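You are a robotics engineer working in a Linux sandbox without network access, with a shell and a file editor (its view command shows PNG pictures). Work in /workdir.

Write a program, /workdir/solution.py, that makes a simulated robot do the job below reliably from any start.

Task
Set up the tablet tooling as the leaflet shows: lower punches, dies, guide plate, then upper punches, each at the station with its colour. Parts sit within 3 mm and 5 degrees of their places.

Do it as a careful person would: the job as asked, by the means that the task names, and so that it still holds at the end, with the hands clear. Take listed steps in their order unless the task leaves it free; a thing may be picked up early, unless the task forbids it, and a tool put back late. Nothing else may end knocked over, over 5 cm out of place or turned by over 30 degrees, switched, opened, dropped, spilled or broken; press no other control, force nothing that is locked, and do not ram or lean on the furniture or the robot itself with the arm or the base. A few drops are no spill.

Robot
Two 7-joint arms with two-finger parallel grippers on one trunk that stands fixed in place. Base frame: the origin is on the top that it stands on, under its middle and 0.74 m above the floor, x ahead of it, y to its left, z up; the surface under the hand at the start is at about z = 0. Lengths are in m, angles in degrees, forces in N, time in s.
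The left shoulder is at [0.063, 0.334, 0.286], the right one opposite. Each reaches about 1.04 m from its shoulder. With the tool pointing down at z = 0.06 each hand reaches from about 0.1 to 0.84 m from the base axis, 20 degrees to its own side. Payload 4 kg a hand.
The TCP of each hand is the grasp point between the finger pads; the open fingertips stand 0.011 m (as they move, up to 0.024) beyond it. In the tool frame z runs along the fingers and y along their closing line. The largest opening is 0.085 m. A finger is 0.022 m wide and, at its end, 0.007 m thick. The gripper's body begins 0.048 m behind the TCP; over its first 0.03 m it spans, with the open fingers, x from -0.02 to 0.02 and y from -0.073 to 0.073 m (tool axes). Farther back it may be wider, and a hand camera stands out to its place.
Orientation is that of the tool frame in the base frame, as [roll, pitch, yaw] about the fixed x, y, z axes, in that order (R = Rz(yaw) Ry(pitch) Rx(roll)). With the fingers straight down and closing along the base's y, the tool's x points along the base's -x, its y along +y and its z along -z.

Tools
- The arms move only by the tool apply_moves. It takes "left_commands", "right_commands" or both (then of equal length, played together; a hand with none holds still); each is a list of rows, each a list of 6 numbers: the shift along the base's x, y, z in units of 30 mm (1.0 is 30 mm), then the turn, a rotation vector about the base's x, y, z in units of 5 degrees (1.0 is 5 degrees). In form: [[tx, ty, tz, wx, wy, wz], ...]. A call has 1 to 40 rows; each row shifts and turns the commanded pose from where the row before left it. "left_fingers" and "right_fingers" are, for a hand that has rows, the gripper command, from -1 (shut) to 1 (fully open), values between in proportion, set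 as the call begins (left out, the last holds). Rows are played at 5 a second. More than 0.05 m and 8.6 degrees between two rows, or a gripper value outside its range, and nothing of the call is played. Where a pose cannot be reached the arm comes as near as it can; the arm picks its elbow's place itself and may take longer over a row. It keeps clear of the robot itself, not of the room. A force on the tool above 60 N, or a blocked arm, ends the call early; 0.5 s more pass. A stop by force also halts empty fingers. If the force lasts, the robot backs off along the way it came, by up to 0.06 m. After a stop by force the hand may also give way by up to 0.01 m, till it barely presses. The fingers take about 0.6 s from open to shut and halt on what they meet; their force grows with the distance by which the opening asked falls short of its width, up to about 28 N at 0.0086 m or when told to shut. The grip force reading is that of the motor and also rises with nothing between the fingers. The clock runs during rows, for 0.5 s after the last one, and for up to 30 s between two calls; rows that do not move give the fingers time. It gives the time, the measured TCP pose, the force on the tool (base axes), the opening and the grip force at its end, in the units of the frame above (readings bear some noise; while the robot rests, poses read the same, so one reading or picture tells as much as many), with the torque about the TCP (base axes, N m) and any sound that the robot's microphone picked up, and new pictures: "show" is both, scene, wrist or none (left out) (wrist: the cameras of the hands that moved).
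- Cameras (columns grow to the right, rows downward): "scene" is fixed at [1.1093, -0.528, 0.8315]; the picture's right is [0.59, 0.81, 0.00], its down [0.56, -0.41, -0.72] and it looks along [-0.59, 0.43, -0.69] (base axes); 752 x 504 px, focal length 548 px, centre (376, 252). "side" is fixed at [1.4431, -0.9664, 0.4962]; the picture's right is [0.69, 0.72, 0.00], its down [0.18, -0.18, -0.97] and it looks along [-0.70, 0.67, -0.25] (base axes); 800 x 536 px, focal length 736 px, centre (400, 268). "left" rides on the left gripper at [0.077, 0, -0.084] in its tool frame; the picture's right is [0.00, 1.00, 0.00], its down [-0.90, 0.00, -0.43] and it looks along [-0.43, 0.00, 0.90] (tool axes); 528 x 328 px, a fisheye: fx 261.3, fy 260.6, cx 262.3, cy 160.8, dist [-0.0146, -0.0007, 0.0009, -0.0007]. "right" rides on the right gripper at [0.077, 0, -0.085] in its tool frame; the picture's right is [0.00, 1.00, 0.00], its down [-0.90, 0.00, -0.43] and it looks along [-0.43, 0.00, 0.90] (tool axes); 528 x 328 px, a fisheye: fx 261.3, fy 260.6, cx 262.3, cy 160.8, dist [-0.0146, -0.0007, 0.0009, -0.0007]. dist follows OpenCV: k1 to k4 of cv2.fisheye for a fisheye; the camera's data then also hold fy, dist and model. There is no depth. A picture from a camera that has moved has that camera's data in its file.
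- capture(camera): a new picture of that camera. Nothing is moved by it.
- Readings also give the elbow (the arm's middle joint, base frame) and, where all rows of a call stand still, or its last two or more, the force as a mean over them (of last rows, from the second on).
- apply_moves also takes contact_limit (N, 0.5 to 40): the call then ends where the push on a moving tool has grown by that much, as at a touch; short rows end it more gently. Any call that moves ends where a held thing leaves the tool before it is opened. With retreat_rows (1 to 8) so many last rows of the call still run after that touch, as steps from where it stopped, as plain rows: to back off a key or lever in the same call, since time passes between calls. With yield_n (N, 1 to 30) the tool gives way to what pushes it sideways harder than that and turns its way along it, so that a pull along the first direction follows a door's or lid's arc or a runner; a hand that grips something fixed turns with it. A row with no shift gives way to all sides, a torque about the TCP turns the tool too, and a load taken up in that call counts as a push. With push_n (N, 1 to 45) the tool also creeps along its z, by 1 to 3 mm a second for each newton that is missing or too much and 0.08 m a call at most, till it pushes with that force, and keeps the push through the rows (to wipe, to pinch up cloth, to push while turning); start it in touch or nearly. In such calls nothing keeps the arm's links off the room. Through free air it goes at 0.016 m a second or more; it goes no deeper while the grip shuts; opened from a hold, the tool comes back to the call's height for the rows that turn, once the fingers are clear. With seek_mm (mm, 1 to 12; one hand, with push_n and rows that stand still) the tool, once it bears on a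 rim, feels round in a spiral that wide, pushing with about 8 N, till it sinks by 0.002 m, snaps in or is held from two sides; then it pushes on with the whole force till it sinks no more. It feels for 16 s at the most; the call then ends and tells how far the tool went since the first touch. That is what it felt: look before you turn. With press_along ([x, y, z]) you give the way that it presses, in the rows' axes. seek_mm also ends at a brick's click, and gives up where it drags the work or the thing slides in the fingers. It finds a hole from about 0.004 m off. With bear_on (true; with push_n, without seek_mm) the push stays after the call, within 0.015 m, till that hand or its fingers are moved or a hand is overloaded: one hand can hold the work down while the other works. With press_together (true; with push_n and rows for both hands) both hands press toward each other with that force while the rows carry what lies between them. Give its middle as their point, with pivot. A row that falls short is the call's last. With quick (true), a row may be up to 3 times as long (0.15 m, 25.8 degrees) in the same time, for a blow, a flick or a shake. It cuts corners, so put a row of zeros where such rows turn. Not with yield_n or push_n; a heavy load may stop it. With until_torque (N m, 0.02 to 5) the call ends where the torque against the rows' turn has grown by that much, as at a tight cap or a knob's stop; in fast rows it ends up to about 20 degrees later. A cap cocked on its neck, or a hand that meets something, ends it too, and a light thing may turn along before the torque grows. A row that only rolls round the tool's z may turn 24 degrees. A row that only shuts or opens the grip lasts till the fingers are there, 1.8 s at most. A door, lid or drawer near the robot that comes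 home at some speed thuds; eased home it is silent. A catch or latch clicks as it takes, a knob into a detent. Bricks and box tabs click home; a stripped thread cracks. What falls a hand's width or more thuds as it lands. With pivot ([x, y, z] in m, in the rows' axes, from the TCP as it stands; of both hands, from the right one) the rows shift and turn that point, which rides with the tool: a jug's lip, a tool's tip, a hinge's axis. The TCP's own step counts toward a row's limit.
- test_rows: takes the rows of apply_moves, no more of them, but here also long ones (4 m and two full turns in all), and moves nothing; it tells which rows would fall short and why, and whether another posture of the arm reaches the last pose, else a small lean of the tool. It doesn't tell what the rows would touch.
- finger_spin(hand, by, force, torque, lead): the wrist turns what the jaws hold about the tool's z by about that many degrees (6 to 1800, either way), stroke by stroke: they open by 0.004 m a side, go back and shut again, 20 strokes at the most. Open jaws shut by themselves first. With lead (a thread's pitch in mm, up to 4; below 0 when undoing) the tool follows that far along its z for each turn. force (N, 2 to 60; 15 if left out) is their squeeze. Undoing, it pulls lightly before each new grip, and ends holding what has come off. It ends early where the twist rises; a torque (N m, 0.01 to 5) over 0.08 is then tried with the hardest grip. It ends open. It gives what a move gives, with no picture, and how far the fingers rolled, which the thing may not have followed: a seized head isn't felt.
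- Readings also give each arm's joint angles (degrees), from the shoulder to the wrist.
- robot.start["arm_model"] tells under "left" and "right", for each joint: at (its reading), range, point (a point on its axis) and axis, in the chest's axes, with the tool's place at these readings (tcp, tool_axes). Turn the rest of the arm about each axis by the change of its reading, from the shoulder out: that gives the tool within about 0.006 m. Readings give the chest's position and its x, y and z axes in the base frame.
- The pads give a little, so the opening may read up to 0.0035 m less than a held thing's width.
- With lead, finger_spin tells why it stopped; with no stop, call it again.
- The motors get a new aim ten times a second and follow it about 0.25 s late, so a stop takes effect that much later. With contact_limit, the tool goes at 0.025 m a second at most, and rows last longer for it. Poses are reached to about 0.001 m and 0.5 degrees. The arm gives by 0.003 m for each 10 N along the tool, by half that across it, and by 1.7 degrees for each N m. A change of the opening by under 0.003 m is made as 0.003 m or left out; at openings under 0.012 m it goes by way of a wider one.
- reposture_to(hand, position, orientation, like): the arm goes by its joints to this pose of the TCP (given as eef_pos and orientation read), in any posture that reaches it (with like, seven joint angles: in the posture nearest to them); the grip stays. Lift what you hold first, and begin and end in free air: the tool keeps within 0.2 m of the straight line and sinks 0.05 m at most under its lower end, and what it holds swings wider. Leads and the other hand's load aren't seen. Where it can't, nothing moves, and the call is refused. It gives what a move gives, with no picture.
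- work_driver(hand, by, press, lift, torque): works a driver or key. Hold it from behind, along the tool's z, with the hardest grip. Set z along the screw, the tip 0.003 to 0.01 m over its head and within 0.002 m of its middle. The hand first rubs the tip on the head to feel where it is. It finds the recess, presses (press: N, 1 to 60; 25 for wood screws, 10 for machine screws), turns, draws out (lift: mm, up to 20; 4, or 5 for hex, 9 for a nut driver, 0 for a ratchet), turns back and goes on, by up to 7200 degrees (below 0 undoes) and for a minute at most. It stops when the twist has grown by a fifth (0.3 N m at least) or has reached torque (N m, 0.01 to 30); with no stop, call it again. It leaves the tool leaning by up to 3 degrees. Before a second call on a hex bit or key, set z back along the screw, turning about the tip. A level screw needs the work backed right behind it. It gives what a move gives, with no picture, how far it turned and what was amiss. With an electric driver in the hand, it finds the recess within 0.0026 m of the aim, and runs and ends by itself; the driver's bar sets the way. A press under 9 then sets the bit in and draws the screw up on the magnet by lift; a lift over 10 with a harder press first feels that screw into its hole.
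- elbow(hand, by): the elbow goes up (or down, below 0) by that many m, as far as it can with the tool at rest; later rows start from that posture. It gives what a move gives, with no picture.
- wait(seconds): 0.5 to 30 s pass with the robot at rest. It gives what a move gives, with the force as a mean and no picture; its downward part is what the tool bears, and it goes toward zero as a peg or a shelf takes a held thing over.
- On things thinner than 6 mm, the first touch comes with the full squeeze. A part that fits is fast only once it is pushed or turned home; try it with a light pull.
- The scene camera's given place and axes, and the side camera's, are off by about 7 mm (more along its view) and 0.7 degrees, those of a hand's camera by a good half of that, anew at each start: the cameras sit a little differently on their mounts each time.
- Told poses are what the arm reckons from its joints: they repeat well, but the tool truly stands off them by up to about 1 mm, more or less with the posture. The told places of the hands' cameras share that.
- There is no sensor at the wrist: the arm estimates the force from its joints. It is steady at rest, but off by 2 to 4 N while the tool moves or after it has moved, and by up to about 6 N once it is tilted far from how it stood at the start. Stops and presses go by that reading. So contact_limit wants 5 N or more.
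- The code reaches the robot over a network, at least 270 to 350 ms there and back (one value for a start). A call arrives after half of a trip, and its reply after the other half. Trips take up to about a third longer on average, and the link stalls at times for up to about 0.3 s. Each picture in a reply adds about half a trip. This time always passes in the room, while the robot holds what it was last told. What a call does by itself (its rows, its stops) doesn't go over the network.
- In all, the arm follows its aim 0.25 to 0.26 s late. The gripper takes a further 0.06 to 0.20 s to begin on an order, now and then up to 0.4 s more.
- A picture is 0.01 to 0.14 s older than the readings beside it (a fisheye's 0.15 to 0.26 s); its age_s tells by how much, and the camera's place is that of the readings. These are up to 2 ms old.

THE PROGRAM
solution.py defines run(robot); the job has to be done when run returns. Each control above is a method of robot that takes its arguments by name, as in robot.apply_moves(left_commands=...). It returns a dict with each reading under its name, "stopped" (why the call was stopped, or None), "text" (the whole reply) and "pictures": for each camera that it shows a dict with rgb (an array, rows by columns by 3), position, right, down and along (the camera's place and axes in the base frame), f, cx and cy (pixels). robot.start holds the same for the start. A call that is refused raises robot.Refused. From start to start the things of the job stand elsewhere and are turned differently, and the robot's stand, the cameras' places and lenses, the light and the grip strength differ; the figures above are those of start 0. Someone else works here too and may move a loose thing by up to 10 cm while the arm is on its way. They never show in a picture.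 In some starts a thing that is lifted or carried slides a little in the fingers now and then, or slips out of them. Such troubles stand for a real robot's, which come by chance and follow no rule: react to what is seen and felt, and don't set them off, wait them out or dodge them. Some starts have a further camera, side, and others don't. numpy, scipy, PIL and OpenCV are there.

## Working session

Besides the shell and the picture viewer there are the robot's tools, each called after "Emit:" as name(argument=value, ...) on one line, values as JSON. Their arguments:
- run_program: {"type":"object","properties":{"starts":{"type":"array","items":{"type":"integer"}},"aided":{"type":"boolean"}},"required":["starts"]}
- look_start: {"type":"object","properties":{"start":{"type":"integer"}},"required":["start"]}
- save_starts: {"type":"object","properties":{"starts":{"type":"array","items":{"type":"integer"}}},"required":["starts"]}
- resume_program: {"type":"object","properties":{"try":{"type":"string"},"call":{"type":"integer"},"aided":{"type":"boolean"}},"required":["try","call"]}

Start 0 reads:
clock: 0.0
left_eef_pos: [0.3679, 0.0782, 0.4223]
left_orientation: [-180.0, 0.0, 180.0]
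left_ft_force: [0.0, 0.0, 0.0]
left_torque: [0.0, 0.0, 0.0]
left_width: 0.0852
left_finger_force: 0.0
left_joint angles: [39.9, 11.7, 1.1, 72.2, -0.2, 96.2, 141.1]
left_elbow: [0.1288, 0.28, 0.6981]
right_eef_pos: [0.3792, -0.2605, 0.3776]
right_orientation: [-180.0, 0.0, 180.0]
right_ft_force: [0.0, 0.0, 0.0]
right_torque: [0.0, 0.0, 0.0]
right_width: 0.0852
right_finger_force: 0.0
right_joint angles: [122.5, -30.9, 72.1, 93.3, 29.4, 96.2, 130.3]
right_elbow: [0.1819, -0.502, 0.6499]
chest position: [0.0002, 0.0001, 0.2857]
chest axes: [[1.0, 0.0004, 0.0], [-0.0004, 1.0, 0.0], [0.0, 0.0, 1.0]]
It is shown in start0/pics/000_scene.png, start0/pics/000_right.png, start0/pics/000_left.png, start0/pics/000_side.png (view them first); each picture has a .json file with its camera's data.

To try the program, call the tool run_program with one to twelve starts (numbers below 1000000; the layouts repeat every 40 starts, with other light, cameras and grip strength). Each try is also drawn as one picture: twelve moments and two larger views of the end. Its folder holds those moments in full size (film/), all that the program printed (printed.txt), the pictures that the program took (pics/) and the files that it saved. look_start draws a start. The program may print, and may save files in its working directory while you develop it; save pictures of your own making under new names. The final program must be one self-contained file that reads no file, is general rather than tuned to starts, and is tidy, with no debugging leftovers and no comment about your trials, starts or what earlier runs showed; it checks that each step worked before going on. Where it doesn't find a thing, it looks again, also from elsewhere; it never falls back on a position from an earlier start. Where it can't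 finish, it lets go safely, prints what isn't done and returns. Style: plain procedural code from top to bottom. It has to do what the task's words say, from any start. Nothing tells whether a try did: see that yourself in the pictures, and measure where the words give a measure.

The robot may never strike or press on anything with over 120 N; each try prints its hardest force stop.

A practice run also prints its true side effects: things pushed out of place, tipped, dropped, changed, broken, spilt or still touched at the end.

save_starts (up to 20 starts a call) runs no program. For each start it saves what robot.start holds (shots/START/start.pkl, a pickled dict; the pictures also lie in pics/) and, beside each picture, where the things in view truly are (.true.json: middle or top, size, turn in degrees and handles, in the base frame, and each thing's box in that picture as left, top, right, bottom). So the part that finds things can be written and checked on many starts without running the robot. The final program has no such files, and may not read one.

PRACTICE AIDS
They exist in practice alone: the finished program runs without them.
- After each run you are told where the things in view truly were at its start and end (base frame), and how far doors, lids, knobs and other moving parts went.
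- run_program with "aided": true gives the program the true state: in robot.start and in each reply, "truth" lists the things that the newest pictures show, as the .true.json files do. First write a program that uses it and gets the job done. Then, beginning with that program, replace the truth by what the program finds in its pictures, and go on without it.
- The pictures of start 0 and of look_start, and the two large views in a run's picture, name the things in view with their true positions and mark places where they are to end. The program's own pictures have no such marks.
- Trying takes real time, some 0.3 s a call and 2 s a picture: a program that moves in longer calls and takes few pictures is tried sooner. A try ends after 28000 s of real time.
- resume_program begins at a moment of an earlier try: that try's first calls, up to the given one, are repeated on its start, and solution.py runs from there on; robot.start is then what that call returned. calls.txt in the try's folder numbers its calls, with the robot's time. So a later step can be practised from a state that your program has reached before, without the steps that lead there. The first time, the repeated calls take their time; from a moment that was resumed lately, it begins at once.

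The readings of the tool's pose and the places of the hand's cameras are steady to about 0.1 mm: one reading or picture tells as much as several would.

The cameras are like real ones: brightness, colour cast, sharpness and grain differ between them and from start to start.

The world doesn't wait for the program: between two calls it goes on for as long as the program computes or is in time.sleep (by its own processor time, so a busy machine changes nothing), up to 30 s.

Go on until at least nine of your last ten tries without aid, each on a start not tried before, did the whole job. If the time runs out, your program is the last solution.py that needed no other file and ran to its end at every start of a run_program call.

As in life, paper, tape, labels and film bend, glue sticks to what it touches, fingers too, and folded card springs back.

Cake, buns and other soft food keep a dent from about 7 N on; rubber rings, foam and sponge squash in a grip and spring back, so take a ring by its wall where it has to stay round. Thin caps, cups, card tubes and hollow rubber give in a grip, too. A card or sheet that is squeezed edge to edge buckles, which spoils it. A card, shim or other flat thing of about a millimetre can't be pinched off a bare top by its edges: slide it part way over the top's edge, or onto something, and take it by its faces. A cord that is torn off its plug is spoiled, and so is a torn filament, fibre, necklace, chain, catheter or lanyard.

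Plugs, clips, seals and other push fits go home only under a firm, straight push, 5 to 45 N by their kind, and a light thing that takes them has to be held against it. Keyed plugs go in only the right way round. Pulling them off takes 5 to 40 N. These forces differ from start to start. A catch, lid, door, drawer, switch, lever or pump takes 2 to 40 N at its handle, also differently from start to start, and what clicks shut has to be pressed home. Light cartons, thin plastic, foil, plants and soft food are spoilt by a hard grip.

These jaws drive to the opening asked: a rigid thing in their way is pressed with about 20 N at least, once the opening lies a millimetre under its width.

```bash
cd /workdir; ls -laR . | head -50; cat start0/pics/*.json | head -150
```

```text
.:
total 16
drwxr-xr-x  4 agent agent 4096 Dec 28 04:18 .
drwxr-xr-x 22 root  root  4096 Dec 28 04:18 ..
drwxr-xr-x  2 agent agent 4096 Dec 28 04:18 pics
drwxr-xr-x  3 agent agent 4096 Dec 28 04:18 start0

./pics:
total 8
drwxr-xr-x 2 agent agent 4096 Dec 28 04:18 .
drwxr-xr-x 4 agent agent 4096 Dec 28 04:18 ..

./start0:
total 12
drwxr-xr-x 3 agent agent 4096 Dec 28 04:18 .
drwxr-xr-x 4 agent agent 4096 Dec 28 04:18 ..
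drwxr-xr-x 2 agent agent 4096 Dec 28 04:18 pics

./start0/pics:
total 1696
drwxr-xr-x 2 agent agent   4096 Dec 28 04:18 .
drwxr-xr-x 3 agent agent   4096 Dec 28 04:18 ..
-rw-r--r-- 1 agent agent    274 Jan  1  1970 000_left.json
-rw-r--r-- 1 agent agent 231508 Jan  1  1970 000_left.png
-rw-r--r-- 1 agent agent    276 Jan  1  1970 000_right.json
-rw-r--r-- 1 agent agent 252629 Jan  1  1970 000_right.png
-rw-r--r-- 1 agent agent    197 Jan  1  1970 000_scene.json
-rw-r--r-- 1 agent agent 566529 Jan  1  1970 000_scene.png
-rw-r--r-- 1 agent agent    195 Jan  1  1970 000_side.json
-rw-r--r-- 1 agent agent 654503 Jan  1  1970 000_side.png
{"position": [0.2911, 0.0785, 0.5069], "right": [0.0002, 1.0, -0.0005], "down": [0.9029, 0.0001, 0.4299], "along": [0.4299, -0.0005, -0.9029], "f": 261.3, "cx": 262.3, "cy": 160.8, "fy": 260.6, "dist": [-0.0146, -0.0007, 0.0009, -0.0007], "model": "fisheye", "age_s": 0.217}{"position": [0.3019, -0.2603, 0.4617], "right": [0.0007, 1.0, -0.0004], "down": [0.9026, -0.0005, 0.4305], "along": [0.4305, -0.0006, -0.9026], "f": 261.3, "cx": 262.3, "cy": 160.8, "fy": 260.6, "dist": [-0.0146, -0.0007, 0.0009, -0.0007], "model": "fisheye", "age_s": 0.226}{"position": [1.1093, -0.528, 0.8315], "right": [0.5897, 0.8077, 0.0], "down": [0.5564, -0.4062, -0.7248], "along": [-0.5854, 0.4274, -0.6889], "f": 547.5, "cx": 376.0, "cy": 252.0, "age_s": 0.095}{"position": [1.4431, -0.9664, 0.4962], "right": [0.691, 0.7228, 0.0], "down": [0.1839, -0.1758, -0.9671], "along": [-0.699, 0.6683, -0.2544], "f": 736.3, "cx": 400.0, "cy": 268.0, "age_s": 0.09}
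```

View /workdir/start0/pics/000_scene.png

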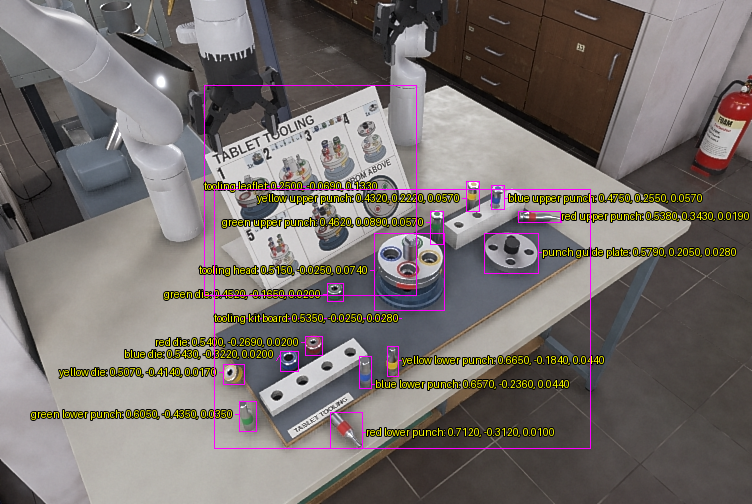

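View /workdir/start0/pics/000_right.png

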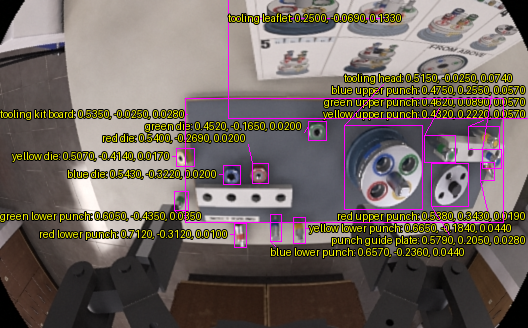

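View /workdir/start0/pics/000_left.png

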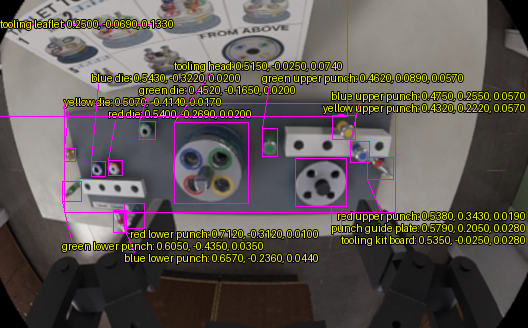

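View /workdir/start0/pics/000_side.png

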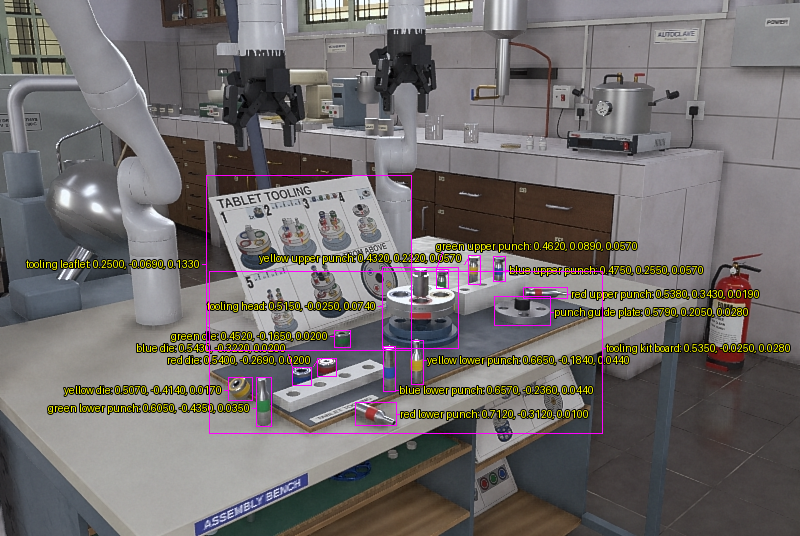

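Emit:
save_starts(starts=[0,1,2,3,4,5,6,7,8,9,10,11,12,13,14,15,16,17,18,19])

```text
shots/0: start.pkl, pics/000_scene.true.json, pics/000_right.true.json, pics/000_left.true.json, pics/000_side.true.json
shots/1: start.pkl, pics/000_scene.true.json, pics/000_right.true.json, pics/000_left.true.json, pics/000_side.true.json
shots/2: start.pkl, pics/000_scene.true.json, pics/000_right.true.json, pics/000_left.true.json, pics/000_side.true.json
shots/3: start.pkl, pics/000_scene.true.json, pics/000_right.true.json, pics/000_left.true.json, pics/000_side.true.json
shots/4: start.pkl, pics/000_scene.true.json, pics/000_right.true.json, pics/000_left.true.json, pics/000_side.true.json
shots/5: start.pkl, pics/000_scene.true.json, pics/000_right.true.json, pics/000_left.true.json, pics/000_side.true.json
shots/6: start.pkl, pics/000_scene.true.json, pics/000_right.true.json, pics/000_left.true.json, pics/000_side.true.json
shots/7: start.pkl, pics/000_scene.true.json, pics/000_right.true.json, pics/000_left.true.json, pics/000_side.true.json
shots/8: start.pkl, pics/000_scene.true.json, pics/000_right.true.json, pics/000_left.true.json, pics/000_side.true.json
shots/9: start.pkl, pics/000_scene.true.json, pics/000_right.true.json, pics/000_left.true.json, pics/000_side.true.json
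shots/10: start.pkl, pics/000_scene.true.json, pics/000_right.true.json, pics/000_left.true.json, pics/000_side.true.json
shots/11: start.pkl, pics/000_scene.true.json, pics/000_right.true.json, pics/000_left.true.json, pics/000_side.true.json
shots/12: start.pkl, pics/000_scene.true.json, pics/000_right.true.json, pics/000_left.true.json, pics/000_side.true.json
shots/13: start.pkl, pics/000_scene.true.json, pics/000_right.true.json, pics/000_left.true.json, pics/000_side.true.json
shots/14: start.pkl, pics/000_scene.true.json, pics/000_right.true.json, pics/000_left.true.json, pics/000_side.true.json
shots/15: start.pkl, pics/000_scene.true.json, pics/000_right.true.json, pics/000_left.true.json, pics/000_side.true.json
shots/16: start.pkl, pics/000_scene.true.json, pics/000_right.true.json, pics/000_left.true.json, pics/000_side.true.json
shots/17: start.pkl, pics/000_scene.true.json, pics/000_right.true.json, pics/000_left.true.json, pics/000_side.true.json
shots/18: start.pkl, pics/000_scene.true.json, pics/000_right.true.json, pics/000_left.true.json, pics/000_side.true.json
shots/19: start.pkl, pics/000_scene.true.json, pics/000_right.true.json, pics/000_left.true.json, pics/000_side.true.json
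```

```bash
cd /workdir; nproc; free -g; python3 -V; python3 -c "import cv2, scipy, numpy; print(cv2.__version__, scipy.__version__, numpy.__version__)"; pip list 2>/dev/null | head -80
```

```text
2
               total        used        free      shared  buff/cache   available
Mem:               3           0           3           0           0           3
Swap:              0           0           0
Python 3.13.15
4.12.0 1.16.1 2.3.5
```

```bash
cd /workdir; ls -R shots/0; cat shots/0/pics/000_scene.true.json; python3 -c "
import pickle
s=pickle.load(open('shots/0/start.pkl','rb'))
for k,v in s.items():
    if k=='pictures':
        for c,p in v.items(): print(c,{a:(b if a!='rgb' else b.shape) for a,b in p.items()})
    else: print(k,':',v)
"
```

```text
shots/0:
pics
start.pkl

shots/0/pics:
000_left.json
000_left.png
000_left.true.json
000_right.json
000_right.png
000_right.true.json
000_scene.json
000_scene.png
000_scene.true.json
000_side.json
000_side.png
000_side.true.json
{"time_s": 0.0, "things": [{"name": "red lower punch", "centre": [0.712, -0.312, 0.01], "size": [0.019, 0.019, 0.07], "yaw": 95.0, "tilt": 90, "foot_top_z": [-0.003, 0.022], "box": [330, 412, 362, 448]}, {"name": "red die", "centre": [0.54, -0.269, 0.02], "size": [0.03, 0.03, 0.022], "yaw": 164.0, "tilt": 0, "foot_top_z": [0.009, 0.031], "box": [305, 336, 322, 355]}, {"name": "red upper punch", "centre": [0.538, 0.343, 0.019], "size": [0.025, 0.025, 0.095], "yaw": -38.0, "tilt": 87, "foot_top_z": [0.002, 0.036], "box": [518, 211, 560, 222]}, {"name": "yellow lower punch", "centre": [0.665, -0.184, 0.044], "size": [0.019, 0.019, 0.07], "yaw": -98.0, "tilt": 0, "foot_top_z": [0.009, 0.079], "box": [387, 346, 398, 376]}, {"name": "yellow die", "centre": [0.507, -0.414, 0.017], "size": [0.03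, 0.03, 0.022], "yaw": -80.0, "tilt": 31, "foot_top_z": [-0.002, 0.035], "box": [223, 364, 244, 384]}, {"name": "yellow upper punch", "centre": [0.432, 0.222, 0.057], "size": [0.025, 0.025, 0.095], "yaw": 162.0, "tilt": 0, "foot_top_z": [0.009, 0.104], "box": [466, 181, 479, 211]}, {"name": "green lower punch", "centre": [0.605, -0.435, 0.035], "size": [0.019, 0.019, 0.07], "yaw": -24.0, "tilt": 0, "foot_top_z": [0.0, 0.07], "box": [239, 401, 256, 431]}, {"name": "green die", "centre": [0.452, -0.165, 0.02], "size": [0.03, 0.03, 0.022], "yaw": 165.0, "tilt": 0, "foot_top_z": [0.009, 0.031], "box": [327, 283, 343, 301]}, {"name": "green upper punch", "centre": [0.462, 0.089, 0.057], "size": [0.025, 0.025, 0.095], "yaw": 108.0, "tilt": 0, "foot_top_z": [0.009, 0.104], "box": [430, 211, 443, 244]}, {"name": "blue lower punch", "centre": [0.657, -0.236, 0.044], "size": [0.019, 0.019, 0.07], "yaw": 165.0, "tilt": 0, "foot_top_z": [0.009, 0.079], "box": [359, 356, 371, 388]}, {"name": "blue die", "centre": [0.543, -0.322, 0.02], "size": [0.03, 0.03, 0.022], "yaw": -63.0, "tilt": 0, "foot_top_z": [0.009, 0.031], "box": [280, 351, 298, 371]}, {"name": "blue upper punch", "centre": [0.475, 0.255, 0.057], "size": [0.025, 0.025, 0.095], "yaw": 90.0, "tilt": 0, "foot_top_z": [0.009, 0.104], "box": [491, 185, 504, 209]}, {"name": "punch guide plate", "centre": [0.579, 0.205, 0.028], "size": [0.112, 0.112, 0.038], "yaw": -93.0, "tilt": 0, "foot_top_z": [0.009, 0.047], "box": [484, 233, 538, 273]}, {"name": "tooling leaflet", "centre": [0.25, -0.069, 0.133], "size": [0.42, 0.193, 0.265], "yaw": 95.0, "tilt": 0, "foot_top_z": [0.0, 0.265], "box": [204, 85, 416, 295]}, {"name": "tooling head", "centre": [0.515, -0.025, 0.074], "size": [0.144, 0.144, 0.13], "yaw": 90.0, "tilt": 0, "foot_top_z":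 [0.009, 0.139], "box": [374, 233, 444, 310]}, {"name": "tooling kit board", "centre": [0.535, -0.025, 0.028], "size": [0.76, 0.28, 0.055], "yaw": 90.0, "tilt": 0, "foot_top_z": [0.0, 0.055], "box": [214, 189, 590, 448]}]}stopped : None
text : clock: 0.0
left_eef_pos: [0.3679, 0.0782, 0.4223]
left_orientation: [-180.0, 0.0, 180.0]
left_ft_force: [0.0, 0.0, 0.0]
left_torque: [0.0, 0.0, 0.0]
left_width: 0.0852
left_finger_force: 0.0
left_joint angles: [39.9, 11.7, 1.1, 72.2, -0.2, 96.2, 141.1]
left_elbow: [0.1288, 0.28, 0.6981]
right_eef_pos: [0.3792, -0.2605, 0.3776]
right_orientation: [-180.0, 0.0, 180.0]
right_ft_force: [0.0, 0.0, 0.0]
right_torque: [0.0, 0.0, 0.0]
right_width: 0.0852
right_finger_force: 0.0
right_joint angles: [122.5, -30.9, 72.1, 93.3, 29.4, 96.2, 130.3]
right_elbow: [0.1819, -0.502, 0.6499]
chest position: [0.0002, 0.0001, 0.2857]
chest axes: [[1.0, 0.0004, 0.0], [-0.0004, 1.0, 0.0], [0.0, 0.0, 1.0]]
clock : 0.0
left_eef_pos : [0.3679, 0.0782, 0.4223]
left_orientation : [-180.0, 0.0, 180.0]
left_ft_force : [0.0, 0.0, 0.0]
left_torque : [0.0, 0.0, 0.0]
left_width : 0.0852
left_finger_force : 0.0
left_joint angles : [39.9, 11.7, 1.1, 72.2, -0.2, 96.2, 141.1]
left_elbow : [0.1288, 0.28, 0.6981]
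right_eef_pos : [0.3792, -0.2605, 0.3776]
right_orientation : [-180.0, 0.0, 180.0]
right_ft_force : [0.0, 0.0, 0.0]
right_torque : [0.0, 0.0, 0.0]
right_width : 0.0852
right_finger_force : 0.0
right_joint angles : [122.5, -30.9, 72.1, 93.3, 29.4, 96.2, 130.3]
right_elbow : [0.1819, -0.502, 0.6499]
chest position : [0.0002, 0.0001, 0.2857]
chest axes : [[1.0, 0.0004, 0.0], [-0.0004, 1.0, 0.0], [0.0, 0.0, 1.0]]
scene {'position': array([ 1.1093, -0.528 ,  0.8315]), 'right': array([0.5897, 0.8077, 0.    ]), 'down': array([ 0.5564, -0.4062, -0.7248]), 'along': array([-0.5854,  0.4274, -0.6889]), 'f': 547.5, 'cx': 376.0, 'cy': 252.0, 'age_s': 0.095, 'rgb': (504, 752, 3)}
right {'position': array([ 0.3019, -0.2603,  0.4617]), 'right': array([ 7.e-04,  1.e+00, -4.e-04]), 'down': array([ 9.026e-01, -5.000e-04,  4.305e-01]), 'along': array([ 4.305e-01, -6.000e-04, -9.026e-01]), 'f': 261.3, 'cx': 262.3, 'cy': 160.8, 'fy': 260.6, 'dist': array([-0.0146, -0.0007,  0.0009, -0.0007]), 'model': 'fisheye', 'age_s': 0.226, 'rgb': (328, 528, 3)}
left {'position': array([0.2911, 0.0785, 0.5069]), 'right': array([ 2.e-04,  1.e+00, -5.e-04]), 'down': array([9.029e-01, 1.000e-04, 4.299e-01]), 'along': array([ 4.299e-01, -5.000e-04, -9.029e-01]), 'f': 261.3, 'cx': 262.3, 'cy': 160.8, 'fy': 260.6, 'dist': array([-0.0146, -0.0007,  0.0009, -0.0007]), 'model': 'fisheye', 'age_s': 0.217, 'rgb': (328, 528, 3)}
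side {'position': array([ 1.4431, -0.9664,  0.4962]), 'right': array([0.691 , 0.7228, 0.    ]), 'down': array([ 0.1839, -0.1758, -0.9671]), 'along': array([-0.699 ,  0.6683, -0.2544]), 'f': 736.3, 'cx': 400.0, 'cy': 268.0, 'age_s': 0.09, 'rgb': (536, 800, 3)}
arm_model : {'left': {'at': [39.93, 11.65, 1.11, 72.17, -0.24, 96.16, 141.13], 'range': [[-175.0, 175.0], [-126.0, 126.0], [-175.0, 175.0], [2.0, 145.0], [-175.0, 175.0], [-117.0, 117.0], [-175.0, 175.0]], 'point': [[0.06, 0.33, -0.1283], [0.0635, 0.3341, 0.0], [0.1001, 0.3117, 0.2061], [0.1287, 0.2795, 0.4121], [0.2861, 0.1445, 0.4345], [0.368, 0.0783, 0.4459], [0.3679, 0.0781, 0.2784]], 'axis': [[0.0, 0.0, -1.0], [0.6419, 0.7668, 0.0], [0.1549, -0.1297, 0.9794], [0.6272, 0.7789, 0.0039], [0.7741, -0.6239, 0.1076], [0.6275, 0.7786, -0.0002], [0.0, -0.0002, -1.0]], 'slides': [False, False, False, False, False, False, False], 'tcp': [0.3679, 0.0781, 0.1364], 'tool_axes': [[-1.0, 0.0, 0.0], [0.0, 1.0, -0.0002], [0.0, -0.0002, -1.0]]}, 'right': {'at': [122.5, -30.88, 72.05, 93.32, 29.44, 96.21, 130.28], 'range': [[-175.0, 175.0], [-126.0, 126.0], [-175.0, 175.0], [2.0, 145.0], [-175.0, 175.0], [-117.0, 117.0], [-175.0, 175.0]], 'point': [[0.06, -0.33, -0.1283], [0.0645, -0.3271, 0.0], [0.1279, -0.4148, 0.1806], [0.1815, -0.5025, 0.3642], [0.3111, -0.3412, 0.3899], [0.3791, -0.2607, 0.4014], [0.379, -0.2607, 0.2339]], 'axis': [[0.0, 0.0, 1.0], [-0.8433, -0.5374, 0.0], [-0.2758, 0.4329, -0.8582], [-0.6986, 0.523, 0.4883], [-0.6431, -0.7581, -0.1082], [-0.7625, 0.647, -0.0004], [-0.0003, 0.0003, 1.0]], 'slides': [False, False, False, False, False, False, False], 'tcp': [0.3791, -0.2607, 0.0919], 'tool_axes': [[-1.0, 0.0005, -0.0003], [0.0005, 1.0, -0.0003], [0.0003, -0.0003, -1.0]]}}
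```

Emit:
save_starts(starts=[20,21,22,23,24,25,26,27,28,29,30,31,32,33,34,35,36,37,38,39])

```text
shots/20: start.pkl, pics/000_scene.true.json, pics/000_right.true.json, pics/000_left.true.json, pics/000_side.true.json
shots/21: start.pkl, pics/000_scene.true.json, pics/000_right.true.json, pics/000_left.true.json, pics/000_side.true.json
shots/22: start.pkl, pics/000_scene.true.json, pics/000_right.true.json, pics/000_left.true.json, pics/000_side.true.json
shots/23: start.pkl, pics/000_scene.true.json, pics/000_right.true.json, pics/000_left.true.json, pics/000_side.true.json
shots/24: start.pkl, pics/000_scene.true.json, pics/000_right.true.json, pics/000_left.true.json, pics/000_side.true.json
shots/25: start.pkl, pics/000_scene.true.json, pics/000_right.true.json, pics/000_left.true.json, pics/000_side.true.json
shots/26: start.pkl, pics/000_scene.true.json, pics/000_right.true.json, pics/000_left.true.json, pics/000_side.true.json
shots/27: start.pkl, pics/000_scene.true.json, pics/000_right.true.json, pics/000_left.true.json, pics/000_side.true.json
shots/28: start.pkl, pics/000_scene.true.json, pics/000_right.true.json, pics/000_left.true.json, pics/000_side.true.json
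shots/29: start.pkl, pics/000_scene.true.json, pics/000_right.true.json, pics/000_left.true.json, pics/000_side.true.json
shots/30: start.pkl, pics/000_scene.true.json, pics/000_right.true.json, pics/000_left.true.json, pics/000_side.true.json
shots/31: start.pkl, pics/000_scene.true.json, pics/000_right.true.json, pics/000_left.true.json, pics/000_side.true.json
shots/32: start.pkl, pics/000_scene.true.json, pics/000_right.true.json, pics/000_left.true.json, pics/000_side.true.json
shots/33: start.pkl, pics/000_scene.true.json, pics/000_right.true.json, pics/000_left.true.json, pics/000_side.true.json
shots/34: start.pkl, pics/000_scene.true.json, pics/000_right.true.json, pics/000_left.true.json, pics/000_side.true.json
shots/35: start.pkl, pics/000_scene.true.json, pics/000_right.true.json, pics/000_left.true.json, pics/000_side.true.json
shots/36: start.pkl, pics/000_scene.true.json, pics/000_right.true.json, pics/000_left.true.json, pics/000_side.true.json
shots/37: start.pkl, pics/000_scene.true.json, pics/000_right.true.json, pics/000_left.true.json, pics/000_side.true.json
shots/38: start.pkl, pics/000_scene.true.json, pics/000_right.true.json, pics/000_left.true.json, pics/000_side.true.json
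shots/39: start.pkl, pics/000_scene.true.json, pics/000_right.true.json, pics/000_left.true.json, pics/000_side.true.json
```

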